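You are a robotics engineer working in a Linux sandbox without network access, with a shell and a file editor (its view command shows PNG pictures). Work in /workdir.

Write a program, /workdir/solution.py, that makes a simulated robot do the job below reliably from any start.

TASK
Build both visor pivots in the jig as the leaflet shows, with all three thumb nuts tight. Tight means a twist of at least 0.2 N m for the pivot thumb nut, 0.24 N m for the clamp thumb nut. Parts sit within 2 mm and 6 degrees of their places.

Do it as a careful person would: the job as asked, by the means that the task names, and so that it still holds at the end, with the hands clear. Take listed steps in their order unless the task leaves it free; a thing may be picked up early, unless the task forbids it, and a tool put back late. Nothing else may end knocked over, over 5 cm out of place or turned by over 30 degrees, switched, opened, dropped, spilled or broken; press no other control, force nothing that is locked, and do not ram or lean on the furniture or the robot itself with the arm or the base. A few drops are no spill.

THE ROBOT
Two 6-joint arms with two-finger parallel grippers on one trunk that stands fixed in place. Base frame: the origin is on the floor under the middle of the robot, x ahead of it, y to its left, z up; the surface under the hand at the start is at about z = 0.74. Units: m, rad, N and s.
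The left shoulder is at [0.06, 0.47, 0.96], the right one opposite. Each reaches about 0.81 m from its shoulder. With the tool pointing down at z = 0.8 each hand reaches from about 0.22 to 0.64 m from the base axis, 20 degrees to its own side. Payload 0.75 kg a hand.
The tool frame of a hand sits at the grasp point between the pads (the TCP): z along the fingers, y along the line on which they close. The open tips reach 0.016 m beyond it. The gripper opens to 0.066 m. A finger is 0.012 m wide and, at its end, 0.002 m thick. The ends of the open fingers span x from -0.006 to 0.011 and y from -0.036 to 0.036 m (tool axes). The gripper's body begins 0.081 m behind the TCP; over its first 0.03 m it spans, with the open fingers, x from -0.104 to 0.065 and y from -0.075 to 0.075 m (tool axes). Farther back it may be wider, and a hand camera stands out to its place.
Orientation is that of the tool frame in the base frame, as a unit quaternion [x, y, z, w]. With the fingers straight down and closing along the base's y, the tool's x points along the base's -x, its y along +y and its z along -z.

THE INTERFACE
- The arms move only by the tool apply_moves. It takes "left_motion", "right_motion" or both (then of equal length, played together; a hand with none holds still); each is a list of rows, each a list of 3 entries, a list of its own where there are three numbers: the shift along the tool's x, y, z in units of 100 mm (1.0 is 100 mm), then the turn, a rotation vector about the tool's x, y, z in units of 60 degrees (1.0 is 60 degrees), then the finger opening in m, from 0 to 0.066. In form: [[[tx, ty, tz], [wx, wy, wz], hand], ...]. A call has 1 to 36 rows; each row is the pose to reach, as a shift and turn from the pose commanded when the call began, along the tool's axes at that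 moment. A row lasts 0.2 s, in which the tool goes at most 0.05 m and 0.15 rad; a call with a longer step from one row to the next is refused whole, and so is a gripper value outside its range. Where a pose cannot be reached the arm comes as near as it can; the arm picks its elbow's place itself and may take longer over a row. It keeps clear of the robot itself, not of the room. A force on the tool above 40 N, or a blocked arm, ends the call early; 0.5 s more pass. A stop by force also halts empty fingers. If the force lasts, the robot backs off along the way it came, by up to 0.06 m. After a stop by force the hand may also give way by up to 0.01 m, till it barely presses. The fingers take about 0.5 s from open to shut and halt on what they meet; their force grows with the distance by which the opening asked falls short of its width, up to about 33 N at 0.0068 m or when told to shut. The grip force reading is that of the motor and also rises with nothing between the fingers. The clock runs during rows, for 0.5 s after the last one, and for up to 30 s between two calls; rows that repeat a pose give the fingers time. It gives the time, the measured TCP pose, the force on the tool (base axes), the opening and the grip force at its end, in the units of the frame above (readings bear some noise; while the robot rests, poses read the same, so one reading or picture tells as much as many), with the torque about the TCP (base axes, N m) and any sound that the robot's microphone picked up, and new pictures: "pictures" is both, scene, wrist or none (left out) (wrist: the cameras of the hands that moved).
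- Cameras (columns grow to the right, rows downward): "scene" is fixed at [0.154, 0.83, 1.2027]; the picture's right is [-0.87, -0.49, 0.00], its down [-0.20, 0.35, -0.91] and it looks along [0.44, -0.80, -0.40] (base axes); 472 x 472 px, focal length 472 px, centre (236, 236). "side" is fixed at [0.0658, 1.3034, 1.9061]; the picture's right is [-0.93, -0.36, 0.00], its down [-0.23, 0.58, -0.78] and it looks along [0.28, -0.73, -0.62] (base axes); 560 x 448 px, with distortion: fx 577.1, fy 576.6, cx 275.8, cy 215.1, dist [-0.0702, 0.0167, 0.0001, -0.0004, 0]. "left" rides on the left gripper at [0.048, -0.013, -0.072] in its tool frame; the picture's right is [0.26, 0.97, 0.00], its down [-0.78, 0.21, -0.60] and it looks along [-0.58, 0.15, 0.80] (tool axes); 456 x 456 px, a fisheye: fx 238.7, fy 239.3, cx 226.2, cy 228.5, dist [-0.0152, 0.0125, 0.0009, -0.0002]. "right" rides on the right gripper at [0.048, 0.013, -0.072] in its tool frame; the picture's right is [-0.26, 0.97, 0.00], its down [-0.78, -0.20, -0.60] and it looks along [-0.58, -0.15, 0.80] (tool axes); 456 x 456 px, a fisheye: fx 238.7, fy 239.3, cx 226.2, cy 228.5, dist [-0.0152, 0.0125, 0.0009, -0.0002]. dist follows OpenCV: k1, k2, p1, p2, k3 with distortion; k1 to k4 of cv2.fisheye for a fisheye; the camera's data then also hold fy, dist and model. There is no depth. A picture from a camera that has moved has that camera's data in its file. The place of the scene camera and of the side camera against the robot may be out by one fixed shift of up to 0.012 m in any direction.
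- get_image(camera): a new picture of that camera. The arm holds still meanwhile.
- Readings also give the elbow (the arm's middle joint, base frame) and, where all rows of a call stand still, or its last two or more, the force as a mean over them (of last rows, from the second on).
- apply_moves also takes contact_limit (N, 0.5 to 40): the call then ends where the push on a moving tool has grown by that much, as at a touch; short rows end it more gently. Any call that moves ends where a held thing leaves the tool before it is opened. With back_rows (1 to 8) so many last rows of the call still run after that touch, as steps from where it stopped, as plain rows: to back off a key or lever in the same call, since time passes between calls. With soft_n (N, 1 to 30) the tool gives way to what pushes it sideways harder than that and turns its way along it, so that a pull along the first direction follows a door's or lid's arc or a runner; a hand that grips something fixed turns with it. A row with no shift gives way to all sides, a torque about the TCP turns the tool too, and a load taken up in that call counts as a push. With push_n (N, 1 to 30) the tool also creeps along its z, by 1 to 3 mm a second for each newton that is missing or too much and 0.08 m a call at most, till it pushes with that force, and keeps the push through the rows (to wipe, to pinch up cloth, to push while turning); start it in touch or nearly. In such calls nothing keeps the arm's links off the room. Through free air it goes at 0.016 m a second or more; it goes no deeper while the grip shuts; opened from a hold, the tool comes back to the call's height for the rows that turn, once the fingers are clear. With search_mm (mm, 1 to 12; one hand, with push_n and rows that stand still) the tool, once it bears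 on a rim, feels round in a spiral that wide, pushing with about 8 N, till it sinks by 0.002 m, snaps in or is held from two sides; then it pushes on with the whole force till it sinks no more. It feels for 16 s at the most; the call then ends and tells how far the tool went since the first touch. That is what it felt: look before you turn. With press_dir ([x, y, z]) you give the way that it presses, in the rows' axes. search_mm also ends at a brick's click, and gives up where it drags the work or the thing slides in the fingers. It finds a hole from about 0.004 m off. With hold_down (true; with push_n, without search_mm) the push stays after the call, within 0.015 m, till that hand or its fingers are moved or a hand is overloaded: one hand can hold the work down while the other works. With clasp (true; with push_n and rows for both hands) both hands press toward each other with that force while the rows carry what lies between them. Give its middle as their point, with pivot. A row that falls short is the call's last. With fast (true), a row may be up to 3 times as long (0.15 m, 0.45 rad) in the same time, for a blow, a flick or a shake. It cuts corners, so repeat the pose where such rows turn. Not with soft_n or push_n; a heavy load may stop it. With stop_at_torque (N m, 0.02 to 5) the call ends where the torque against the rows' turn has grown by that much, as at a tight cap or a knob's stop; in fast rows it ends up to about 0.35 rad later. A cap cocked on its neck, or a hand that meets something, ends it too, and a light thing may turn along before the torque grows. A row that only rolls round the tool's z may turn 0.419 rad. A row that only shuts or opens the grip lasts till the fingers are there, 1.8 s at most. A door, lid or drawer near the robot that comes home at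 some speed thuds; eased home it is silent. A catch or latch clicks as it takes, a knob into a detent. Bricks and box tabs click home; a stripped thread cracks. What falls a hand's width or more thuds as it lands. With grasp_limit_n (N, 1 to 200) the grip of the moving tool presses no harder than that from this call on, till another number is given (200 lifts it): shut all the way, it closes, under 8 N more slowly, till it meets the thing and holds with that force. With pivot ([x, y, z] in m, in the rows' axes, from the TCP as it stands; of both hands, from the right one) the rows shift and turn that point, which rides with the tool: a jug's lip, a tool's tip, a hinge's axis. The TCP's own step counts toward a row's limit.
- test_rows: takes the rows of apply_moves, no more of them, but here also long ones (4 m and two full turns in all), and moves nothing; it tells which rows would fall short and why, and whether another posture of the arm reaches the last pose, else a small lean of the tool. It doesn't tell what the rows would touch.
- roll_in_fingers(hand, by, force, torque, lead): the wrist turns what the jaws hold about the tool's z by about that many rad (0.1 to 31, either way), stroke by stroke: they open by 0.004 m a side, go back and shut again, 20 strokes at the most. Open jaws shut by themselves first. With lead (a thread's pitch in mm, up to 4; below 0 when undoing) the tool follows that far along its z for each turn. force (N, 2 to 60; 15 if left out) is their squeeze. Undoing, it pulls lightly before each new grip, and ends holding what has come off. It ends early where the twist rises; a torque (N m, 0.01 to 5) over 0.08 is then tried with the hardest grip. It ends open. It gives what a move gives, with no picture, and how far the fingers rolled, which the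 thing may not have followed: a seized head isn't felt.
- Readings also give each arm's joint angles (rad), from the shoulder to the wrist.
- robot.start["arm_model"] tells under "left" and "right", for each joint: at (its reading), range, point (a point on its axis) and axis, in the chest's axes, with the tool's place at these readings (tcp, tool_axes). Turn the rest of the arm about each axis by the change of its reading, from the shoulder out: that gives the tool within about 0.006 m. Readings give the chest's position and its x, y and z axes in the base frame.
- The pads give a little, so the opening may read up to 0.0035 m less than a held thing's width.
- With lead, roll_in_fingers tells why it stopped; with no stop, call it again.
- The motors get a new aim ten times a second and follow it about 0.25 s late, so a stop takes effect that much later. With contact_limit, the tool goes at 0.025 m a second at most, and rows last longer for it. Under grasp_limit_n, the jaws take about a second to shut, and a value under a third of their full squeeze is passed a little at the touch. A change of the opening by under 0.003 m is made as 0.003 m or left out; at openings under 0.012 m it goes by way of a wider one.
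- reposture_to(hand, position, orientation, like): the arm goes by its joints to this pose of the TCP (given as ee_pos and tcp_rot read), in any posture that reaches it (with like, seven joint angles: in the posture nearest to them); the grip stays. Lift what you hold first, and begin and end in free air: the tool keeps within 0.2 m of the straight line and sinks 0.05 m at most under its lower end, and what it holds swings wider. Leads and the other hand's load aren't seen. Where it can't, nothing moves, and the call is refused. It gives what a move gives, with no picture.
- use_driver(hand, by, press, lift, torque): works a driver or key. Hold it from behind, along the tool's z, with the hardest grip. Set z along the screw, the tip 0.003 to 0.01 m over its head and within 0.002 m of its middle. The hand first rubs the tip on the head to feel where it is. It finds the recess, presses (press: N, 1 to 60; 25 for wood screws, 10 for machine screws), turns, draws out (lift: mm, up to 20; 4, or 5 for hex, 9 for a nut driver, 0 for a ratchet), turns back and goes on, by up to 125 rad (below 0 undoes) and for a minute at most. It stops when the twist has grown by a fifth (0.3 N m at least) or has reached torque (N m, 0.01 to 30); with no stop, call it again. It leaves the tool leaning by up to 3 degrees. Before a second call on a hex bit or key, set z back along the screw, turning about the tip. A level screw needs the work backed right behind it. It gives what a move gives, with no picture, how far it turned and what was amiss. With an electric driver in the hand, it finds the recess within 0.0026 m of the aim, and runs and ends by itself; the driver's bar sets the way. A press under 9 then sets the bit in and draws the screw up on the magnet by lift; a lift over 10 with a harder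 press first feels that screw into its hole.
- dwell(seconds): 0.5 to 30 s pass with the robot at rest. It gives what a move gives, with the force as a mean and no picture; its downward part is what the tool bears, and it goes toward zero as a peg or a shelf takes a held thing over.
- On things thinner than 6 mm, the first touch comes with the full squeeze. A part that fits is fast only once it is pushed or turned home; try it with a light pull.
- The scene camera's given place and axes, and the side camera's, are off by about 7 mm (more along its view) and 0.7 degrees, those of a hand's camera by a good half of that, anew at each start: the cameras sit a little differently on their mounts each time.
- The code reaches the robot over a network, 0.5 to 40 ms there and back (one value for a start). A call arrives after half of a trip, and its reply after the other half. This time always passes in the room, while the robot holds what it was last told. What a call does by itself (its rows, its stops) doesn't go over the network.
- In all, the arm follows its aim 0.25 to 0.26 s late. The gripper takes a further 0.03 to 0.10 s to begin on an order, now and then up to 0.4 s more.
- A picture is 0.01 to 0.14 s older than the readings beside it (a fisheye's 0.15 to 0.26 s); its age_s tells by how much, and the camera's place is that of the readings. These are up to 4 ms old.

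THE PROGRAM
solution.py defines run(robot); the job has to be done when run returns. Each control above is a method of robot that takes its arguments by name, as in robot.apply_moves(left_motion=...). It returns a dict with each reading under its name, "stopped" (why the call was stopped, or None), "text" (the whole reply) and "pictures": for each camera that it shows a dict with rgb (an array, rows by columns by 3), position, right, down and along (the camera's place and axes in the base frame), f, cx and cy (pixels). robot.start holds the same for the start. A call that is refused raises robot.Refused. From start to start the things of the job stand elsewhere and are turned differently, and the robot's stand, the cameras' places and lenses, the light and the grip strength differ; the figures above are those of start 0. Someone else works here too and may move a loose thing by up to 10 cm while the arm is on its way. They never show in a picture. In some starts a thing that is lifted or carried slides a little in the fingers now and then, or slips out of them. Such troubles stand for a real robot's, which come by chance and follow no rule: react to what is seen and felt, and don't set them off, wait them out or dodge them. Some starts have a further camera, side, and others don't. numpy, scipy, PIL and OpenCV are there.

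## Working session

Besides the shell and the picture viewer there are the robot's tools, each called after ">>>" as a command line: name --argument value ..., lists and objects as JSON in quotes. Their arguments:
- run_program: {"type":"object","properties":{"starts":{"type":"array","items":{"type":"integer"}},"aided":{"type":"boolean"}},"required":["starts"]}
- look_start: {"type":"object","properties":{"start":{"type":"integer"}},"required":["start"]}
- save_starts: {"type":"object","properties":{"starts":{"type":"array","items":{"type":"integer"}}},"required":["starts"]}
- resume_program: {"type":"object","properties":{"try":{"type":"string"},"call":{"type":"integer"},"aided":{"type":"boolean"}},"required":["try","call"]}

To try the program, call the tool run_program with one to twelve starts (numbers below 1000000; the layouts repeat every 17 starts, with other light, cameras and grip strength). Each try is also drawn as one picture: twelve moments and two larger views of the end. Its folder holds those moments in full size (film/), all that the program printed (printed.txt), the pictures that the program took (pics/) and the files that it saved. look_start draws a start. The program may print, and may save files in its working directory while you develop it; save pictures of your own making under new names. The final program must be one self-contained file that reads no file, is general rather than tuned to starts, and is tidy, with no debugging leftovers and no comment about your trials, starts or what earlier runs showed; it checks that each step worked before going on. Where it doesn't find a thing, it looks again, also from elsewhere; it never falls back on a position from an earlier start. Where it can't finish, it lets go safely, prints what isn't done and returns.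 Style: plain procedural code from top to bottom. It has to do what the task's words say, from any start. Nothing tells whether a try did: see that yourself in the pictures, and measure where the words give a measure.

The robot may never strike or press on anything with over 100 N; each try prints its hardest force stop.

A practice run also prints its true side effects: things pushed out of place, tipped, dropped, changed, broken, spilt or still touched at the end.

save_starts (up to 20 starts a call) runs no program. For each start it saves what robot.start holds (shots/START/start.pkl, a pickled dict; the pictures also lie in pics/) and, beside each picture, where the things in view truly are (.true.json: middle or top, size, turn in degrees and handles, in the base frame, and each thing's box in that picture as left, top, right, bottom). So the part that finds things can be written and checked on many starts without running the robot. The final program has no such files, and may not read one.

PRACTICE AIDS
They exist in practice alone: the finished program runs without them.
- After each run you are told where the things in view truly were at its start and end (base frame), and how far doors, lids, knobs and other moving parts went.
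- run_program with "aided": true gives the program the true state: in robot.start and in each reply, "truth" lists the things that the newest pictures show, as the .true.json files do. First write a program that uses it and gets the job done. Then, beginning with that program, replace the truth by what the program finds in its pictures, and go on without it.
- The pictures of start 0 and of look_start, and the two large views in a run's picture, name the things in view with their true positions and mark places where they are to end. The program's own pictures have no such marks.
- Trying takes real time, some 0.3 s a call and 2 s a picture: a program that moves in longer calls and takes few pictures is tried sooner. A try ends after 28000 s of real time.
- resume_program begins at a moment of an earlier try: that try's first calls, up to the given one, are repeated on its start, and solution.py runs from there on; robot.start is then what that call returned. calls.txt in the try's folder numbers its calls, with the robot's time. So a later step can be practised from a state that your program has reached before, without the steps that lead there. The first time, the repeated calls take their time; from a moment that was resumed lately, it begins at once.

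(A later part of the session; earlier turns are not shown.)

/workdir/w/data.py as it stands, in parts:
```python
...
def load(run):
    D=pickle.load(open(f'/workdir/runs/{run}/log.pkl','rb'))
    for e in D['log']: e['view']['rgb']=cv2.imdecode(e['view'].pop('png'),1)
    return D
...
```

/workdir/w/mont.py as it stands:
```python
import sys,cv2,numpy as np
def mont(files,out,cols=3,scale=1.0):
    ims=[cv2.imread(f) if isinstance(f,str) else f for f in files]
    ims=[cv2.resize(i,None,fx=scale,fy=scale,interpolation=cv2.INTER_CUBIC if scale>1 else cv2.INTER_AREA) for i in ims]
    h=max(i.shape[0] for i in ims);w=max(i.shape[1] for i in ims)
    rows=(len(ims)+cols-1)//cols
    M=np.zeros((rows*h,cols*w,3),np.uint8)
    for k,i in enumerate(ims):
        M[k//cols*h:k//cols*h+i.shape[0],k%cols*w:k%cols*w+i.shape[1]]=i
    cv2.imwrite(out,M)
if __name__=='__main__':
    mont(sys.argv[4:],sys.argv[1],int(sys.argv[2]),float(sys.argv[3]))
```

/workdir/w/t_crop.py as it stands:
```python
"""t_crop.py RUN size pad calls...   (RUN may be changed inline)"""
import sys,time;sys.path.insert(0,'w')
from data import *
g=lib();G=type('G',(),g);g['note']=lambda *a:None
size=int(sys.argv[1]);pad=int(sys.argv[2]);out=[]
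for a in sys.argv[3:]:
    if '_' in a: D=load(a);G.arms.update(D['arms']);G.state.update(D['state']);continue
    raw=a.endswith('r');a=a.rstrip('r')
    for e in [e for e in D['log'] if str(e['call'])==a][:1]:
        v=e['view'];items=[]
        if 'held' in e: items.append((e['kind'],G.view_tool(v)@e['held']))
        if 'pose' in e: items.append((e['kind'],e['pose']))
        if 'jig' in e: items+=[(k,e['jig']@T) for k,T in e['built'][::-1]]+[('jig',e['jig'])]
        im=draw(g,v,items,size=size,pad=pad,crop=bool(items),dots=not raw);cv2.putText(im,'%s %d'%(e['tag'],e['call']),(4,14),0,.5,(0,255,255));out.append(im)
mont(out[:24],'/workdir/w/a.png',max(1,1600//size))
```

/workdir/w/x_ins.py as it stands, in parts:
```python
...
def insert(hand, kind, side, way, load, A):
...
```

```bash
cd /workdir; export OMP_NUM_THREADS=1 OPENBLAS_NUM_THREADS=1; cat w/data.py | head -40; cat > w/t_hist.py <<'E'
"""t_hist.py RUN kindname first last: true poses of a kind as they change"""
import sys;sys.path.insert(0,'w')
from data import *
D=load(sys.argv[1]);a,b=int(sys.argv[3]),int(sys.argv[4]);last=None
for e in D['log']:
    if not a<=e['call']<=b or not e['truth']: continue
    s=sorted((tuple(round(c*1e3) for c in t['centre']),t['yaw'],t.get('tilt')) for t in e['truth'] if sys.argv[2] in t['name'])
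    if s!=last: print(e['call'],e['tag'],e.get('kind'),s)
    last=s
E
python w/t_hist.py 031_start76 buffer 380 760; python w/dbg.py 031_start76 560 720
```

```text
import pickle,cv2,numpy as np,glob,sys
sys.path.insert(0,'/workdir/w')
from mont import mont
def load(run):
    D=pickle.load(open(f'/workdir/runs/{run}/log.pkl','rb'))
    for e in D['log']: e['view']['rgb']=cv2.imdecode(e['view'].pop('png'),1)
    return D
def lib(*files):
    g={'note':print,'keep':lambda *a,**k:None};files=files or sorted(glob.glob('/workdir/src/[a-z]_*.py'))
    for f in files: exec(compile(open(f).read(),f,'exec'),g)
    return g
np.set_printoptions(suppress=True,precision=1,linewidth=220)
NAMES={'pivot jig':'jig','back plate':'plate','ratchet wheel':'wheel','pawl':'pawl','buffer':'buffer','release catch':'catch','pivot cover':'cover','pivot thumb nut':'nut','clamp thumb nut':'clamp'}
def draw(g,view,items,s=3,crop=True,pad=14,gam=.7,size=None,dots=True):
    U=[]
    for kind,T in items:
        rows=g['visible_edges'](kind,T,view,[i for i in items if i[1] is not T]);u=g['project'](view,g['apply'](g['inv'](g['camera'](view))@T,rows[:,:3]));U.append(u)
    u=np.concatenate(U) if U else np.zeros((0,2))
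    a,b=(np.maximum(U[0].min(0)-pad,0).astype(int),np.minimum(U[0].max(0)+pad,455).astype(int)) if crop else (np.zeros(2,int),np.array([456,456]))
    if (b-a).min()<5: a,b=np.zeros(2,int),np.array([456,456])
    if size: s=size/(b-a).max()
    im=cv2.resize(view['rgb'][a[1]:b[1],a[0]:b[0],::-1],None,fx=s,fy=s,interpolation=cv2.INTER_CUBIC);im=((im/255.)**gam*255).astype(np.uint8)
    fr=g['is_free'](g['prepare'](view),u)
    for p,f in zip((u-a+.5)*s-.5,fr) if dots else (): cv2.circle(im,(int(round(p[0])),int(round(p[1]))),1 if s>3.5 else 0,(255,0,255) if f else (0,255,0),-1)
    return im
def setup(g,D):
    g['state'].clear();g['arms'].clear()
    for h in ('left','right'): g['set_up_arm'](h,D['start'])
def truths(D):
    T={}
    for L in [D['start'].get('truth')]+[e['truth'] for e in D['log']]:
        for t in L or []:
            if not any(n==t['name'] and np.linalg.norm(np.array(c)-t['centre'])<.01 for n,c in T): T[t['name'],tuple(t['centre'])]=t
    return list(T.values())
def calibrated(g,r):
    D=load(r);setup(g,D);er,th,fr=pickle.load(open(f'/workdir/runs/{r}/cal.pkl','rb'));g['state']['front']=fr
    for h in er:g['arms'][h].update(er[h])
    return D,th
RUNS=[r.split('/')[-1] for r in sorted(glob.glob('/workdir/runs/00[78]_*'))]
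380 over buffer [((396, 69, 780), -8.0, 1), ((454, -419, 752), 163.0, 0)]
383 over buffer [((396, 68, 780), -8.0, 2), ((454, -419, 752), 163.0, 0)]
389 over buffer [((397, 68, 778), -7.0, 2), ((454, -419, 752), 163.0, 0)]
394 over buffer [((395, 68, 781), -8.0, 3), ((454, -419, 752), 163.0, 0)]
402 over buffer [((397, 68, 776), -7.0, 1), ((454, -419, 752), 163.0, 0)]
407 placed buffer [((397, 68, 772), -7.0, 0), ((454, -419, 752), 163.0, 0)]
419 closed buffer [((397, 68, 772), -7.0, 0), ((454, -419, 753), 163.0, 0)]
423 over buffer [((397, 68, 772), -7.0, 0), ((400, -104, 790), 162.0, 1)]
428 over buffer [((397, 68, 772), -7.0, 0), ((399, -104, 778), 162.0, 1)]
432 over buffer [((397, 68, 772), -7.0, 0), ((399, -104, 776), 162.0, 1)]
437 placed buffer [((397, 68, 772), -7.0, 0), ((400, -104, 772), 162.0, 0)]
464 examine catch [((400, -104, 772), 162.0, 0)]
489 drawn None [((397, 68, 772), -7.0, 0), ((400, -104, 772), 162.0, 0)]
518 over catch [((397, 68, 771), -7.0, 0), ((400, -104, 772), 162.0, 0)]
523 over catch [((397, 68, 772), -7.0, 0), ((400, -104, 772), 162.0, 0)]
539 placed catch [((397, 68, 772), 9.0, 0), ((400, -104, 772), 162.0, 0)]
550 placed pawl [((398, 68, 772), 22.0, 0), ((400, -104, 772), 162.0, 0)]
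558 placed pawl [((398, 67, 772), 20.0, 0), ((400, -104, 772), 162.0, 0)]
657 placed pawl [((395, 61, 774), -20.0, 63), ((400, -104, 772), 162.0, 0)]
706 over cover [((396, 61, 774), -20.0, 63), ((400, -104, 772), 162.0, 0)]
714 over cover [((396, 61, 774), -20.0, 66), ((400, -104, 772), 162.0, 0)]
721 over cover [((395, 61, 774), -20.0, 70), ((400, -104, 772), 161.0, 0)]
728 over cover [((395, 60, 773), -18.0, 90), ((400, -104, 772), 160.0, 0)]
562 1144s examine wheel [580.3 285.4 748 0 0] [747.2 2.2] True 0.69
565 take left wheel [0.5 0.4 0 0 0 -0] 0.6
571 hover [-1.5 2.9 37.5 -35.9 -15.4 -3140.2] {i[0.3 0.4 0 | -1 -5 -0] .49} {i[0.3 -0.2 0.2 | 1 -23 -0] .48} {w .62}
572 poise [-0.7 -1] 1.6 [2.4 8.4 5.1 1 -2 3.9] Fz 0.6
573 sunk [0.9 1.6 -5.2] Fz 1.1
574 p29.0 aim[0 0] miss[1.2 1.4 -5.6] tilt[2 14] Fz1.7 {i[-0.1 0 0 | -2 -12 0] .51} {w .6}
576 poise [-0.4 0.1] 5.1 [2 4.6 3 0.5 2.5 3.5] Fz 1.4
577 sunk [0 0.5 -3.8] Fz 2.9
578 p9.5 aim[0 0] miss[-0.1 0.4 -3.8] tilt[22 9] Fz2.1 {i[-0.3 0 0.2 | 0 11 -0] .51} {w .59}
579 home [-0.3 0.5 -0.1 -26 -12.4 3141] F [-0.7 2.4 3.5]
583 placed wheel [0.2 0.2 1.3 -5.9 1.8 0] 0.58 {w[-0.3 -0.2 -2.2 | -2 -1 0] .61}
583 TRUE wheel 0 [0 0.9 0 0 0 51] 0
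583 1179s ===== ('wheel', 1)
585 placed pawl [-0.1 0.1 1.6 -8.7 -0.3 1] 0.74 {w[0.6 0.4 1.1 | 8 2 -2] .67}
585 TRUE pawl 1 [0 0.3 0 0 0 0.7] 0
588 1196s examine wheel [498.3 -218.6 748 0 0] [745.9 1.5] True 0.7
591 take right wheel [0.9 0 0 0 0 0] 0.61
599 hover [1.3 0.4 36.2 6.9 10.8 3138.6] {i[-0.4 -0.3 0 | 0 -5 -0] .54} {i[0.1 0 0.1 | -2 -8 -0] .51} {w[-0.1 -0.7 1.3 | -9 0 2] .76}
600 poise [-0.7 -0.2] 3.4 [0.9 0.6 9.2 3.1 -3.7 -0.7] Fz 2.8
601 sunk [2.9 -1.5 -6.9] Fz 1.6
602 p29.0 aim[0 0] miss[2.9 -1.3 -6.9] tilt[8 -8] Fz0.8 {i[0 -0.2 0 | -2 -10 -0] .53} {w .77}
604 poise [-0.5 -0.5] 2.5 [1.5 3.4 6.7 0.9 0.9 3.2] Fz 2.0
605 poise [0.9 0.4] 1.6 [1.5 7.7 2.4 -1.6 0.3 2.8] Fz 1.6
606 poise [0.5 0.4] 3.5 [1.2 5 2.2 0.1 0.3 0.7] Fz 1.9
607 sunk [0.1 -0.1 -2.6] Fz 3.9
609 p9.5 aim[0 0] miss[-0.2 -0.3 -4.8] tilt[18 5] Fz3.3 {i[0.2 0.3 0.1 | 2 -17 -0] .52} {w .72}
610 home [-0.2 -0.3 -0.3 13.5 9.6 3139.6] F [-1.4 -0.6 6.3]
614 placed wheel [0 0 0.5 2 -0.5 0] 0.61 {w .71}
614 TRUE wheel 1 [0 -0.1 0 0 0 30] 0
614 1236s ===== ('cover', 1)
615 placed pawl [0.3 -0.1 0.8 1.5 9.2 8.6] 0.85 {w .68}
615 TRUE pawl 1 [0 0.3 0 0 0 0.7] 0
618 1249s examine cover [580.7 -231.6 748 93.8 0] [747.8 0.5] True 0.88
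621 take right cover [-0.7 1.1 0.1 0.2 0 6] 0.79
628 hover [-0.2 -1.4 27 -12.9 1.1 1.1] {i .83} {i .89} {w .78}
629 poise [0.6 0.9] 2.5 [1.2 7.9 0 1 -0.1 1.5] Fz 2.2
630 poise [-0.4 0.1] 4.9 [1.5 4.2 -0.6 1.9 4.1 0.5] Fz 3.8
631 sunk [0.6 -0.5 -3.6] Fz 3.3
632 p19.0 aim[0 0] miss[0.8 -0.6 -4.3] tilt[-5 -2] Fz2.3 {i .86} {w .78}
634 poise [-0.4 -0.5] 3.0 [1.1 3.2 5.8 1.6 -1.2 1.5] Fz 4.1
635 poise [-0.9 -0.9] 3.6 [1.4 0.9 8 0.9 0.6 2.5] Fz 3.4
636 poise [-0.5 -1.3] 1.6 [0.9 4.4 7.9 0.1 2.9 -0.1] Fz 1.5
637 poise [-0.4 -0.1] 1.7 [1.9 6.8 4.9 -0.2 3.9 2.7] Fz 3.2
638 sunk [0.1 0.1 -2.8] Fz 2.5
640 p6.0 aim[0 0] miss[0.9 -0.7 -4.9] tilt[-0 -4] Fz2.2 {i .81} {w .73}
641 home [0.8 -0.8 0.5 -0.5 -4.1 1.5] F [0.3 -1.8 7.6]
645 placed cover [0 -0.1 0 -5 -3.9 2.1] 0.83 {w .69}
645 TRUE cover 1 [0 -0.1 0 0 0 1] 0
645 1296s ===== ('cover', 0)
647 placed pawl [-0.1 0.2 4.9 -3.7 -5 30.3] 0.76 {w[-2.2 0.8 -0.8 | 17 2 -2] .6}
647 TRUE pawl 0 [0 0.5 0 0 0 1.7] 0
657 placed pawl [-0.1 0 1.1 1.5 -1.1 -14.4] 0.76 {w[1 0.1 1.7 | -4 -2 2] .62}
657 TRUE pawl 0 [0 1.1 0 0 0 -0.3] 0
660 1327s examine cover [629.2 165 745.2 97.2 10.1] [744.4 10.1] False 0.68
660 1327s lay aside left cover grip [53.3 0.7 13.4 1.1 37.6] to [551.3 272 763.6 91.1 37.6]
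665 take left cover [-1 0.1 0 0 -0.1 -4.7] 0.45
673 1360s examine cover [629.3 165.2 745.2 97.3 10.1] [744.4 10.1] False 0.7
673 1360s lay aside left cover grip [53.3 0.7 13.4 1.1 37.6] to [551.3 272 763.6 91.1 37.6]
678 take left cover [-1.6 0.1 0.1 0 0.1 0.9] 0.46
690 1396s examine cover [552.2 217.2 748 91.4 0] [746.8 0.4] True 0.8 {i[1.5 -0.4 1.4 | 5 21 19] .65}
693 take left cover [0.1 -0.8 0.1 -0.1 -0.1 0.9] 0.6
701 hover [1 2.2 26.8 8.4 -6.7 -7.4] {i .76} {i .8} {w .63}
702 poise [-0.3 -0.5] 1.0 [3.1 9.5 3.9 -0.3 -0.3 4.5] Fz 4.7
703 poise [1.2 0.2] 5.9 [1.1 3.5 2 -1.6 -0.3 -2.2] Fz 2.9
704 poise [0.6 0.5] 1.1 [0.4 11.6 -0.1 0 3.7 2.1] Fz 1.2
705 sunk [1.9 0.3 -5.1] Fz 1.8
706 p19.0 aim[0 0] miss[1.8 0.3 -5.3] tilt[12 -9] Fz1.3 {i .8} {w .6}
708 poise [0 1.3] 2.9 [-0.2 5.7 7 0.1 0.7 0.1] Fz 2.4
709 poise [0 1] -0.2 [-0.5 11.4 7 -0.3 1.6 2.1] Fz 1.0
710 poise [0.2 0.9] 0.4 [-1.2 11 9.6 0 -1 1.3] Fz 1.1
711 poise [-0.5 1.6] 4.6 [-1.5 6.9 5.9 -0.2 8.3 2.3] Fz 3.4
712 poise [-0.4 1.4] 3.7 [-0.9 5.6 9.6 -2.6 5.9 4.6] Fz 2.3
713 sunk [0.6 0 -0.5] Fz 6.4
714 p6.0 aim[0 0] miss[0.9 -0.1 -0.4] tilt[1 -7] Fz6.7 {i .79} {w .58}
715 poise [0.3 1.2] 2.4 [-2.7 8.8 7.2 -0.2 7.9 -0.8] Fz 0.8
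716 poise [0.2 1.2] 2.8 [-3.4 7 9.8 0 6.5 0.4] Fz 4.3
717 poise [0.1 1.3] 2.5 [-3.4 7.6 10.1 -1.5 8 1.2] Fz 2.9
718 poise [0.3 1.1] 1.9 [-3.8 10.2 7.5 -2 11.2 -0.7] Fz 1.7
719 poise [0.3 1.3] 3.6 [-5 7.4 8.6 -0.4 11.9 -2.3] Fz 4.0
720 sunk [0.7 -0.3 -0.9] Fz 6.4
```

```bash
cd /workdir; export OMP_NUM_THREADS=1 OPENBLAS_NUM_THREADS=1; python w/dbg.py 031_start76 645 658 'full'; sed -n 645,660p runs/031_start76/calls.txt | cut -c1-200; python w/t_crop.py 780 60 031_start76 647r 657r
```

```text
645 work [-0.1 0.1 -0.7 -12.3 0.7 -0.9] 0.69 0.99
645 placed cover [0 -0.1 0 -5 -3.9 2.1] 0.83
645 TRUE cover 1 [0 -0.1 0 0 0 1] 0
645 1296s ===== ('cover', 0)
647 work [-2.2 0.8 -0.8 16.7 2.2 -1.5] 0.6 0.89
647 placed pawl [-0.1 0.2 4.9 -3.7 -5 30.3] 0.76
647 TRUE pawl 0 [0 0.5 0 0 0 1.7] 0
649 arrive [1.3 0.1 -2.3] Fz 5.8
650 again [0.1 0.3 -2] Fz 9.0
651 again [-0.1 0.4 -1.8] Fz 15.8
652 again [-0.3 0.4 -1.7] Fz 19.4
657 work [1 0.1 1.7 -4.3 -1.8 2.3] 0.62 0.89
657 placed pawl [-0.1 0 1.1 1.5 -1.1 -14.4] 0.76
657 TRUE pawl 0 [0 1.1 0 0 0 -0.3] 0
645 1296.2 s apply_moves
646 1300.4 s apply_moves
647 1303.8 s apply_moves
648 1305.9 s apply_moves
649 1307.2 s apply_moves
650 1308.2 s apply_moves
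651 1309.1 s apply_moves
652 1310.1 s apply_moves
653 1311.2 s apply_moves
654 1312.0 s apply_moves
655 1313.2 s apply_moves
656 1314.7 s apply_moves
657 1316.2 s apply_moves
658 1320.0 s apply_moves
659 1324.6 s apply_moves
660 1327.3 s apply_moves
```

View /workdir/w/a.png

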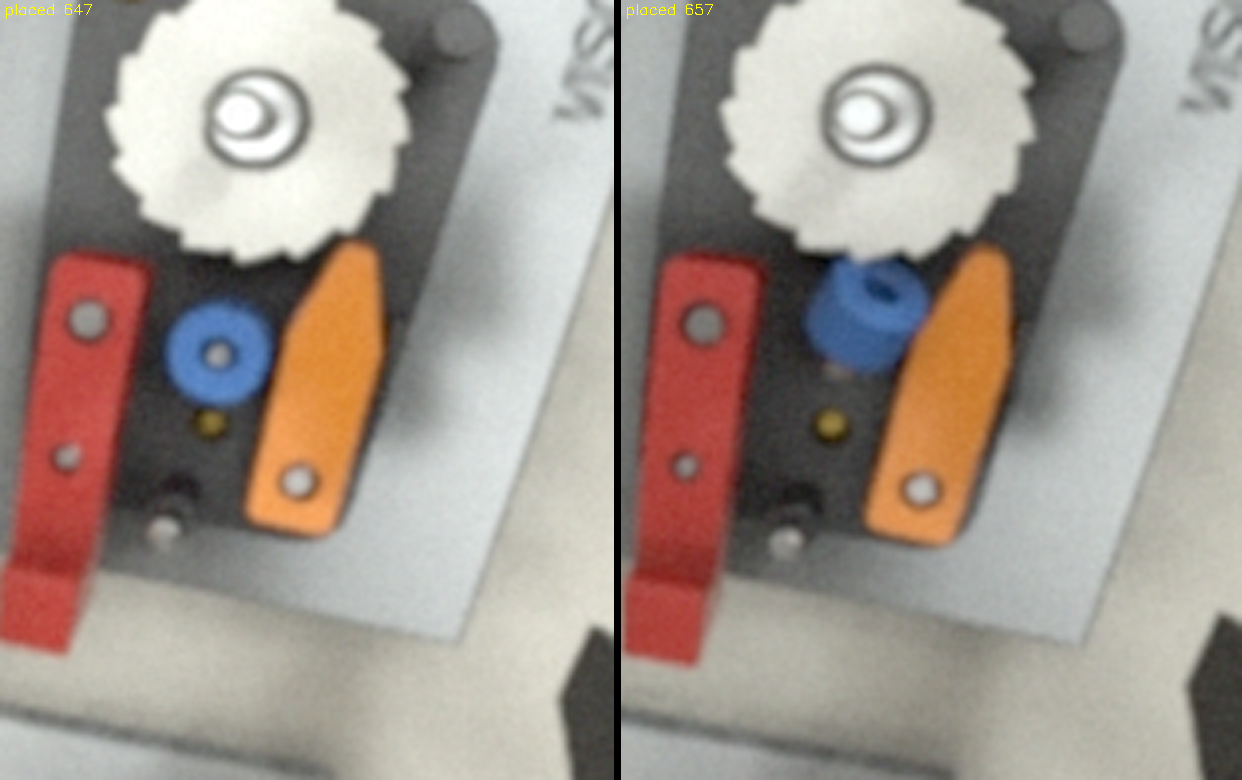

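```bash
cd /workdir; export OMP_NUM_THREADS=1 OPENBLAS_NUM_THREADS=1; cat > w/t_sq.py <<'E'
import sys,re,glob
for f in sorted(glob.glob('/workdir/runs/%s_*/dbg.txt'%sys.argv[1])):
    stage=None;out={0:[],1:[]};last=None;fz=[];est=None
    for l in open(f):
        m=re.search(r"===== \('(\w+)', (\d)\)",l)
        if m: stage=m[1];side=int(m[2]);sq=stage in('buffer','wheel','cover');fz=[]
        if re.search('examine',l): sq=False
        m=re.search(r'placed pawl \[(.*?)\]',l)
        if m: est=float(m[1].split()[5])*.0573
        m=re.search(r'(arrive|again) +\[(.*?)\] Fz (\S+)',l)
        if m and stage and sq: fz.append((float(m[2].split()[2]),float(m[3])))
        m=re.search(r'TRUE pawl (\d) \[(.*?)\]',l)
        if m:
            y=float(m[2].split()[5]);out[int(m[1])].append(('%s'%('>(%.0f,%.0fN)'%fz[-1] if fz and stage!='pawl' else ' '+stage[:2]+':'))+'%.0f/%.0f'%(y,est));fz=[]
    for s in (0,1): print(f.split('/')[-2][9:],s,''.join(out[s]))
E
python w/t_sq.py 031; cat w/t_pawl.py | head -20; python w/t_pawl.py 031
```

```text
67 0  pa:-0/-0 bu:-0/0 wh:1/-0 co:1/-0
67 1  pa:1/-1 bu:-0/0 wh:4/4>(-0,-6N)2/2 co:2/1>(-1,6N)2/1 co:2/1>(1,-4N)-0/0
69 0  pa:-0/-0 bu:-0/0 wh:-0/0 co:1/1
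69 1  pa:1/-0 bu:1/0 wh:8/7>(-1,5N)2/1 co:2/1
71 0  pa:4/4 bu:4/4>(1,2N)-0/0 wh:5/6>(0,-3N)2/1 co:5/5>(-4,12N)5/6>(-1,3N)-2/-1
71 1  pa:1/1 bu:1/0 bu:-0/1>(-1,2N)-0/1 wh:4/3>(0,4N)-1/-0 co:-1/-0
74 0  pa:-1/-0 bu:-1/-0 wh:-1/-0 co:7/8>(-1,5N)-2/-1
74 1  pa:-0/-1 bu:-0/-1 wh:-0/-1 co:-0/-0
76 0  pa:1/0 bu:1/1 wh:5/4>(-2,18N)3/3>(-0,8N)2/2 co:2/2>(-2,19N)-0/-1 co:-0/-0 co:1/1 co:1/0
76 1  pa:-0/-0 bu:-0/-0 wh:1/0 co:1/0
78 0  pa:-0/-1 bu:-0/-0 wh:-0/-0 co:-0/-0
78 1  pa:-0/-0 bu:-0/-1 wh:-1/-1 co:-1/-1
79 0  pa:-0/0 bu:-0/0 wh:-0/1 co:-0/0
79 1  pa:-0/0 bu:-0/0 wh:7/7>(-6,19N)7/6>(0,14N)1/1 co:1/1
81 0  pa:-0/0 bu:-0/1
81 1  pa:-1/-0 bu:-1/-1 bu:-1/-0 bu:-1/-0 bu:-1/-0
85 0  pa:1/0 bu:1/0 wh:1/0 co:1/-0
85 1  pa:-1/-1 bu:-1/-1 wh:1/0 co:1/-0
89 0  pa:-1/-1 bu:-1/-1 wh:-1/-1 co:-1/-0 co:-1/0
89 1  pa:-0/1 bu:-0/1 wh:-0/1 co:-0/0
90 0  pa:-1/-1 bu:-1/-1 wh:-0/1 co:1/1>(-1,5N)1/1
90 1  pa:-0/-0 bu:2/2>(1,-4N)-2/-2 wh:-2/-2 co:-2/-2 co:-1/-1
92 0  pa:-0/0 bu:-0/0 bu:-0/1 bu:43/22 bu:43/20 bu:43/20 bu:43/20
92 1  pa:-0/1
import sys,re,glob,pickle,numpy as np
for r in sorted(glob.glob('/workdir/runs/%s_*'%sys.argv[1])):
    D=pickle.load(open(r+'/log.pkl','rb'));steps=[(int(m[1]),m[2]+m[3]) for m in re.finditer(r"\[(\d+) \d+s\] ===== \('(\w+)', (\d)",open(r+'/dbg.txt').read())]
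    last={};out={0:[],1:[]};y0=None
    for e in D['log']:
        L=e['truth'] or [];J=[t for t in L if t['name']=='pivot jig']
        if not J: continue
        J=J[0];a=np.radians(J['yaw']);R=np.array([[np.cos(a),np.sin(a)],[-np.sin(a),np.cos(a)]])
        for t in L:
            if t['name']=='pawl':
                p=R@(np.array(t['centre'][:2])-J['centre'][:2])*1e3
                if abs(abs(p[0])-88)<4 and abs(abs(p[1])-16)<12 and t['centre'][2]<0.773:
                    s=int(p[0]<0);y=(t['yaw']-J['yaw']-180*s+180)%360-180
                    st=[n for c,n in steps if c<e['call']][-1]
                    if last.get(s)!=y: out[s].append('%s/%s%d:%+d'%(st,e['tag'][:2],e['call'],y));last[s]=y
    print(r[-11:]);[print('   ',' '.join(o)) for o in out.values()]
031_start67
    pawl1/pl581:-1 pawl0/pl605:-2 buffer1/pl653:+2 wheel1/pl753:+0 cover1/ov872:-1 cover1/ov876:+0 cover1/pl935:-2 nut0/pl1157:-1 nut0/pl1170:-2
    pawl0/pl605:-2 catch0/pl696:-1 nut0/pl1170:-2
031_start69
    pawl0/pl883:-2 wheel1/pl1036:-1 cover0/ov1154:+1 cover0/pl1161:+2 nut0/pl1204:+4
    pawl1/pl860:-1 buffer1/pl952:+6 wheel1/pl1036:+0
031_start71
    pawl0/pl1082:+2 buffer0/pl1093:-2 buffer0/ov1124:-1 buffer1/ov1149:+0 buffer1/ov1153:+1 buffer1/ov1160:+3 buffer1/ov1165:+5 buffer1/ov1169:+6 buffer1/ov1173:+7 catch0/pl1350:+3 wheel0/pl1359:+0 wheel1/pl1448:+1 cover1/ov1477:+2 cover1/ov1480:+3 cover0/pl1499:-4 nut0/pl1602:-3 nut0/pl1634:-2 nut0/pl1671:-1
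    pawl1/pl1059:-1 buffer1/ov1195:-2 catch1/ov1306:-1 catch1/pl1311:+2 wheel1/pl1417:-3 nut1/pl1778:-4
031_start74
    pawl1/pl454:-2
    pawl0/pl491:-3 wheel0/ov635:-1 wheel1/ov664:+4 wheel1/pl669:+5 cover0/pl713:-4 nut0/pl856:-3
031_start76
    pawl1/pl302:-2 buffer1/pl437:-1
    pawl0/pl339:-1 buffer0/ov374:-2 buffer0/ov377:-3 buffer0/ov383:-2 buffer0/ov394:-3 buffer0/pl407:+3 wheel0/pl550:+1 wheel0/pl558:+0 cover0/pl657:-2 cover0/ov808:-1 cover0/ov894:+0 cover0/ov901:-1 cover0/ov989:+0
031_start78
    pawl0/pl531:-2
    pawl1/pl488:-2 buffer1/ov615:-3 nut1/pl1039:-2 nut1/pl1071:-1 nut1/pl1122:+0
031_start79
    pawl1/pl979:-2 buffer1/pl1073:+5 wheel1/pl1196:-1
    pawl0/pl1007:-2 nut0/pl1356:-1
031_start81
    pawl0/pl783:-2
    pawl1/pl761:-3
031_start85
    pawl1/pl336:-3 buffer1/pl435:-2 catch1/pl464:-1 nut1/pl827:-2 nut1/pl869:-1
    pawl0/pl378:-1 nut1/pl827:-2 nut1/pl869:-1
031_start89
    pawl1/pl522:-2 nut1/pl1092:-1
    pawl0/pl549:-3 cover0/ov898:-2 nut0/pl1016:-1
031_start90
    pawl1/pl1070:-2 buffer0/ov1110:-1 buffer0/pl1115:+0 buffer1/pl1125:-4 cover1/ov1406:-3 cover0/pl1499:-1 nut1/pl1692:+0
    pawl0/pl1094:-3 catch1/ov1180:-2 wheel0/ov1326:-1 cover0/ov1527:+0 nut0/pl1613:+1
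031_start92
    pawl0/pl1066:-2 buffer0/cl1146:-6
    pawl1/pl1010:-2 pawl0/ov1046:+2 pawl0/ov1051:+5 pawl0/ov1056:+7 pawl0/ov1061:+9 pawl0/pl1066:+11 buffer0/pl1103:+12 buffer0/cl1146:+13 buffer0/ex1153:+14 buffer0/pl1228:+15
```

```bash
cd /workdir; export OMP_NUM_THREADS=1 OPENBLAS_NUM_THREADS=1; python w/dbg.py 031_start92 1066 1300 'found|next|again|risen|poise' | cut -c1-170; python w/t_hist.py 031_start92 buffer 1060 1300
```

```text
1066 placed pawl [0.2 0.1 1.9 -11.6 3.2 7.5] 0.76 {w[0.3 0 -1.6 | 1 -0 -6] .71}
1066 TRUE pawl 0 [0.5 -1.8 0 0 0 -0.3] 0
1066 1985s ===== ('buffer', 0)
1067 placed pawl [0.3 0.1 1.2 -1.7 6.8 7.3] 0.79 {w[0.2 -0.1 2.7 | -1 1 3] .76}
1067 TRUE pawl 0 [0.5 -1.8 0 0 0 -0.3] 0
1070 1994s examine buffer [304.2 -340.5 740 0 0] [740.4 2.8] True 0.88
1070 1994s lay aside right buffer grip [1 0 19 0 0] to [276.5 -56.9 760 0 0]
1073 take right buffer [0.2 0.1 0 0 0 -0] 0.77
1074 arrive [0.5 0.6 1.4] Fz 3.5
1083 2018s examine buffer [273.2 -59.9 740 0 0] [740.5 1.6] True 0.84 {i[1.9 0 0.1 | -0 0 0] .58}
1087 take left buffer [0.5 -2.4 0 0 0 0] 0.68
1088 arrive [-1.7 3.6 -4.7] Fz 3.2
1094 hover [0.4 -0.5 20.5 -12.5 14.8 1570.8] {i .59} {i .58} {w .73}
1097 sunk [-0.2 -1.7 -3.8] Fz 5.9
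1098 p8.0 aim[0 0] miss[-0.1 -1.8 -3.3] tilt[6 -8] Fz7.1 {i .61} {w .7}
1099 home [-0.2 -1 4.4 8.4 -10.5 1571.5] F [-1.2 2.3 15.4]
1103 placed buffer [0.1 0 2.5 -1.1 1.9 0] 0.26 {w .71}
1103 TRUE buffer 0 [-2.8 -11.1 -2 0 0 -1] 90
1103 2049s MISHAP the buffer does not sit in its place
1123 jig at [367.5 132.5 740 -149 0]
1123 board left [442.5 372.5 740 -3 0] [444.4 373.2 740 -1.7 0] {w .76}
1123 board right [437.5 -252.5 740 0 0] [437.4 -252.9 740 0.2 0]
1123 2089s ===== ('buffer', 0)
1125 placed buffer [0.1 -0.2 -0.5 0.9 1.6 0] 0.37 {w[0.2 0.5 -1.1 | 1 -7 0] .77}
1127 2113s examine buffer [285 82.3 789.9 29.4 83.9] [789.9 83.9] False 0.71
1127 2113s lay aside left buffer grip [0 9.5 15.8 -90 60] to [317 5.3 760.2 15 45.8]
1130 take left buffer [0.8 -1.1 1 0.1 0 0] 0.52
1131 arrive [0.3 1.2 1.2] Fz -3.7
1137 placed pawl [0.3 0.2 1.3 -3.2 9.6 11.4] 0.81 {w[-0.4 -0.9 2.6 | -2 -0 2] .77}
1137 TRUE pawl 0 [0.5 -1.8 0 0 0 -0.3] 0
1139 2136s examine buffer [288.8 66 768 -60.3 0] [768 5.8] True 0.61
1139 2136s lay aside left buffer grip [1 3.9 20.5 75 0] to [324.5 18.9 761.5 75 0]
1142 take left buffer [-0.7 0 0 0 0 0] 0.56
1143 arrive [0.4 -1.2 0.3] Fz 3.0
1153 2163s examine buffer [319.3 19.6 746.7 71.1 93.1] [730.7 93.1] False 0.59 {i[-3.3 -0.5 -0.1 | 1 -8 0] .44}
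1153 2163s lay aside left buffer grip [0 12.7 11.4 -90 82.5] to [325.7 11.7 761.4 30 45.8]
1156 take left buffer [-2.1 -2.1 0 0 0 -0] 0.37
1158 2177s examine buffer [318.7 18.5 746.6 71.8 92.5] [732.7 92.5] False 0.61
1158 2177s lay aside left buffer grip [0 12.7 11.4 -90 82.5] to [325.7 11.7 761.4 30 45.8]
1161 take left buffer [-0.8 -0.1 0.1 0 0 -0] 0.35
1163 2191s examine buffer [318.8 18.7 746.6 71.9 92.2] [733.2 92.2] False 0.6
1163 2191s lay aside left buffer grip [0 11.8 13 -90 75] to [325.7 11.7 761.2 30 45.8]
1166 take left buffer [-1 0.8 -0.9 -0.1 0 0] 0.52
1167 arrive [-6.4 0.3 -7.4] Fz 15.2
1170 2208s examine buffer [318.7 18.2 746.6 69.9 92] [732.9 92] False 0.62
1170 2208s lay aside left buffer grip [0 12.7 11.4 -90 82.5] to [325.7 11.7 761.4 30 45.8]
1173 take left buffer [-0.7 -0.5 0.6 0 0 -0] 0.3
1175 2222s examine buffer [318.8 18.1 746.6 69.7 92.1] [729.6 92.1] False 0.63
1175 2222s lay aside left buffer grip [0 12.7 11.4 -90 82.5] to [325.7 11.7 761.4 30 45.8]
1178 take left buffer [-0.7 -2.5 0.6 0 0 -0] 0.35
1178 2228s MISHAP the buffer cannot be taken
1200 jig at [367.5 130 740 -149.1 0]
1200 board left [442.5 370 740 -3 0] [444.4 373.2 740 -1.7 0] {w[-0.6 -2.3 -0.2 | -2 2 -11] .72}
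1200 board right [437.5 -252.5 740 0 0] [437.4 -252.9 740 0.2 0]
1200 2271s ===== ('buffer', 0)
1202 placed buffer [0 0 -1.1 -0.4 -1.1 0] 0.32 {w .61}
1204 2296s examine buffer [288.2 99.5 775 30.9 91.2] [775 91.2] False 0.82
1204 2296s lay aside left buffer grip [0 9.5 15.8 -90 60] to [270.9 172.9 760.2 -120 45.8]
1207 take left buffer [0.3 -0.1 -0.1 0 0 -0] 0.61
1208 arrive [-0.4 1.4 -1] Fz -3.4
1213 placed pawl [0.1 0 2 -1.3 0.6 391.6] 0.2 {i[0 0 0.2 | -0 5 0] .28} {w .63}
1213 TRUE pawl 0 [-6.7 61.8 -27 0 0 42.7] 0
1215 arrive [1 -0.5 0.7] Fz 4.2
1220 placed pawl [0.1 0 -0.1 0.2 4.3 351.2] 0.22 {w .63}
1220 TRUE pawl 0 [-6.7 61.8 -27 0 0 42.7] 0
1222 arrive [1.5 0.3 -0.2] Fz 6.9
1228 placed pawl [0.1 -0.2 -1.9 4.4 0.7 350.3] 0.23 {w[-0.2 1 2.9 | 3 0 3] .63}
1228 TRUE pawl 0 [-6.7 61.8 -27 0 0 42.7] 0
1230 arrive [-1.6 -1.2 1.5] Fz 3.1
1237 placed pawl [0.1 -0.1 -1.1 1.7 0.7 352.7] 0.19 {w .62}
1237 TRUE pawl 0 [-6.7 61.8 -27 0 0 42.7] 0
1239 arrive [-0.3 -0.6 0.9] Fz 2.9
1243 2349s MISHAP the pawl does not lie square on its pin
1265 jig at [370 135 740 -149.6 0]
1265 board left [442.5 372.5 740 -3 0] [444.4 373.2 740 -1.7 0] {w[4.1 0.3 -0.2 | -1 3 -4] .75}
1265 board right [435 -252.5 740 0 0] [437.4 -252.9 740 0.2 0]
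1265 2391s ===== ('buffer', 0)
1267 placed buffer [0 0.1 -0.6 -1.9 -0.7 0] 0.3 {w .61}
1269 2416s examine buffer [287 99.7 774.7 27.2 91.7] [774.7 91.7] False 0.73
1269 2416s lay aside left buffer grip [0 9.5 15.8 -90 60] to [286.9 180.9 760.2 -120 45.8]
1272 take left buffer [-0.3 0.6 0 0 0.1 0] 0.61
1273 arrive [-0.8 0.5 -0.7] Fz -3.7
1281 placed pawl [-0.1 0.1 5.1 -1.7 -1.1 -73.9] 0.22 {i .89} {w .55}
1283 arrive [-0.8 0.1 -2] Fz 6.8
1291 placed pawl [-0.2 0.5 5.5 -9.3 -2.9 -33.3] 0.25 {w[0.3 0.5 2.3 | 1 -2 -3] .54}
1293 arrive [-0.2 0.7 -1.9] Fz 6.6
1061 over pawl [((346, 482, 752), -116.0, 0)]
1070 examine buffer [((306, -342, 744), 126.0, 0), ((346, 482, 752), -116.0, 0)]
1076 closed buffer [((307, -343, 745), 126.0, 1), ((346, 482, 752), -116.0, 0)]
1083 examine buffer [((276, -62, 744), 150.0, 0), ((346, 482, 752), -116.0, 0)]
1090 closed buffer [((273, -62, 745), 149.0, 0), ((346, 482, 752), -116.0, 0)]
1094 over buffer [((297, 85, 796), 165.0, 1), ((346, 482, 752), -116.0, 0)]
1098 over buffer [((297, 87, 779), 165.0, 1), ((346, 482, 752), -116.0, 0)]
1103 placed buffer [((296, 94, 773), -150.0, 90), ((346, 482, 752), -116.0, 0)]
1122 survey None [((346, 482, 752), -116.0, 0)]
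1123 drawn None [((296, 94, 773), -150.0, 90), ((346, 482, 752), -116.0, 0)]
1146 closed buffer [((296, 93, 773), -149.0, 90), ((346, 482, 752), -116.0, 0)]
1153 examine buffer [((295, 94, 773), -150.0, 90), ((346, 482, 752), -116.0, 0)]
1199 survey None [((346, 482, 752), -116.0, 0)]
1200 drawn None [((295, 94, 773), -150.0, 90), ((346, 482, 752), -116.0, 0)]
1210 closed buffer [((291, 92, 778), -152.0, 93), ((346, 482, 752), -116.0, 0)]
1213 placed pawl [((293, 92, 773), -150.0, 90), ((346, 482, 752), -116.0, 0)]
1220 placed pawl [((293, 94, 773), -151.0, 90), ((346, 482, 752), -116.0, 0)]
1264 survey None [((346, 482, 752), -116.0, 0)]
1265 drawn None [((293, 94, 773), -151.0, 90), ((346, 482, 752), -116.0, 0)]
1274 closed buffer [((293, 94, 773), -152.0, 90), ((346, 482, 752), -116.0, 0)]
```

```bash
cd /workdir; export OMP_NUM_THREADS=1 OPENBLAS_NUM_THREADS=1; grep -n "MISHAP\|=====" runs/031_start81/dbg.txt; python w/dbg.py 031_start81 783 1000 'found|next|again|risen|poise' | cut -c1-170; python w/t_hist.py 031_start81 buffer 0 1300
```

```text
32:[42 110s] ===== ('plate', 0)
70:[85 214s] ===== ('plate', 1)
86:[137 356s] MISHAP the plate cannot be taken
113:[160 402s] ===== ('plate', 1)
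128:[210 556s] MISHAP the plate cannot be taken
155:[233 602s] ===== ('plate', 1)
182:[264 670s] ===== ('clamp', 0)
483:[711 1456s] ===== ('pawl', 1)
517:[761 1557s] ===== ('pawl', 0)
536:[783 1594s] ===== ('buffer', 0)
557:[806 1639s] ===== ('buffer', 1)
566:[821 1671s] MISHAP the right hand cannot look at [240. -72. 744.]
588:[845 1718s] ===== ('buffer', 1)
594:[851 1747s] MISHAP the right hand cannot look at [239. -69. 748.]
616:[875 1794s] ===== ('buffer', 1)
622:[881 1823s] MISHAP the right hand cannot look at [239. -69. 748.]
644:[905 1868s] ===== ('buffer', 1)
650:[911 1892s] MISHAP the right hand cannot look at [239. -69. 748.]
783 placed pawl [0.4 0.1 1.4 -3.6 10.3 7.9] 0.76 {w .73}
783 TRUE pawl 0 [-0.2 0 0 0 0 -0.3] 0
783 1594s ===== ('buffer', 0)
784 placed pawl [0.3 0.1 0.8 -6.2 7.7 10.6] 0.69 {w .72}
784 TRUE pawl 0 [-0.2 0 0 0 0 -0.3] 0
787 1608s examine buffer [511.9 267.2 740 0 0] [739.6 2.5] True 0.84
790 take left buffer [0.6 0.1 0 0 0 -0] 0.82
791 arrive [-0.5 -0.2 0.5] Fz 3.5
796 hover [2.5 -0.4 18.5 5.1 -14 1567.1] {i[1.7 0.2 0.1 | 0 3 0] .61} {i .64} {w .65}
799 sunk [1 -0.2 -1.8] Fz 6.5
801 p8.0 aim[0 0] miss[0.6 1 -6.2] tilt[7 -10] Fz4.5 {i .58} {w .66}
802 home [0.3 0.7 -0.4 2.5 -8.7 1568.3] F [-5 5.2 7]
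806 placed buffer [0 -0.2 0.4 2.9 1 -0] 0.66 {w .68}
806 TRUE buffer 0 [-0.8 -0.6 0 0 0 160] 0
806 1639s ===== ('buffer', 1)
807 placed pawl [-0.3 0.1 1.4 5.6 -5.6 -9.4] 0.75 {w[0.3 -0.1 -1.5 | -1 1 -14] .69}
807 TRUE pawl 1 [1.1 -0.7 0 0 0 -1.3] 0
810 1652s examine buffer [318 -331.5 748 0 0] [750.2 1.1] True 0.91
810 1652s lay aside right buffer grip [4 0 19 0 0] to [244.5 -69.2 760 0 0]
813 take right buffer [0.5 -0.4 0 0 0 -0] 0.77
814 arrive [1.2 0.7 0.8] Fz 6.1
821 1671s MISHAP the right hand cannot look at [240 -72 744] {i .57}
845 jig at [385 135 740 156.5 0]
845 board left [382.5 407.5 740 0 0] [384 406.6 740 0.1 0] {w[1.3 2.9 -0.5 | -6 4 12] .79}
845 board right [380 -227.5 740 -6 0] [381.2 -225.2 740 -5.4 0]
845 1718s ===== ('buffer', 1)
848 placed buffer [0.2 -0.1 -1.9 0.8 3.4 -0] 0.45 {w .68}
849 placed pawl [-0.1 0.2 1 8.7 -1.8 -5] 0.77 {w[0.4 -1.5 1.5 | -2 3 -9] .71}
849 TRUE pawl 1 [1.1 -0.7 0 0 0 -1.3] 0
851 1747s MISHAP the right hand cannot look at [239 -69 748]
875 jig at [385 135 740 156.4 0]
875 board left [382.5 407.5 740 0 0] [384 406.6 740 0.1 0] {w[1.6 2.5 -0.1 | -5 3 15] .8}
875 board right [380 -227.5 740 -6 0] [381.2 -225.2 740 -5.4 0]
875 1794s ===== ('buffer', 1)
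878 placed buffer [0.3 0 6.5 -0.2 4.3 -0] 0.35 {w[0 0.1 1.2 | 7 -7 -9] .69}
879 placed pawl [-0.1 0.2 1.1 4.3 -2 -6.1] 0.76 {w[0.7 -1.1 0.9 | -4 3 -4] .71}
879 TRUE pawl 1 [1.1 -0.7 0 0 0 -1.3] 0
881 1823s MISHAP the right hand cannot look at [239 -69 748]
905 jig at [385 135 740 156.5 0]
905 board left [382.5 407.5 740 0 0] [384 406.6 740 0.1 0] {w[1.4 2.4 -0.3 | -6 3 13] .81}
905 board right [380 -227.5 740 -6 0] [381.2 -225.2 740 -5.4 0]
905 1868s ===== ('buffer', 1)
908 placed buffer [0.1 0 -1.9 -0.3 2.3 0] 0.45 {w[-0.1 0.1 1.9 | 4 -5 -9] .69}
909 placed pawl [-0.2 0.1 1.4 6.6 -4.1 -7] 0.73 {w[0.7 -1.2 0.6 | 0 4 -5] .71}
909 TRUE pawl 1 [1.1 -0.7 0 0 0 -1.3] 0
911 1892s MISHAP the right hand cannot look at [239 -69 748]
22 survey None [((319, -332, 752), 73.0, 0), ((517, 266, 744), 40.0, 0)]
792 closed buffer [((319, -332, 752), 73.0, 0), ((519, 266, 745), 40.0, 0)]
796 over buffer [((305, 165, 791), -43.0, 0), ((319, -332, 752), 73.0, 0)]
801 over buffer [((306, 164, 774), -43.0, 1), ((319, -332, 752), 73.0, 0)]
806 placed buffer [((307, 164, 772), -43.0, 0), ((319, -332, 752), 73.0, 0)]
815 closed buffer [((307, 164, 772), -43.0, 0), ((319, -333, 753), 73.0, 0)]
843 survey None [((242, -71, 744), 74.0, 0), ((307, 164, 772), -43.0, 0)]
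```

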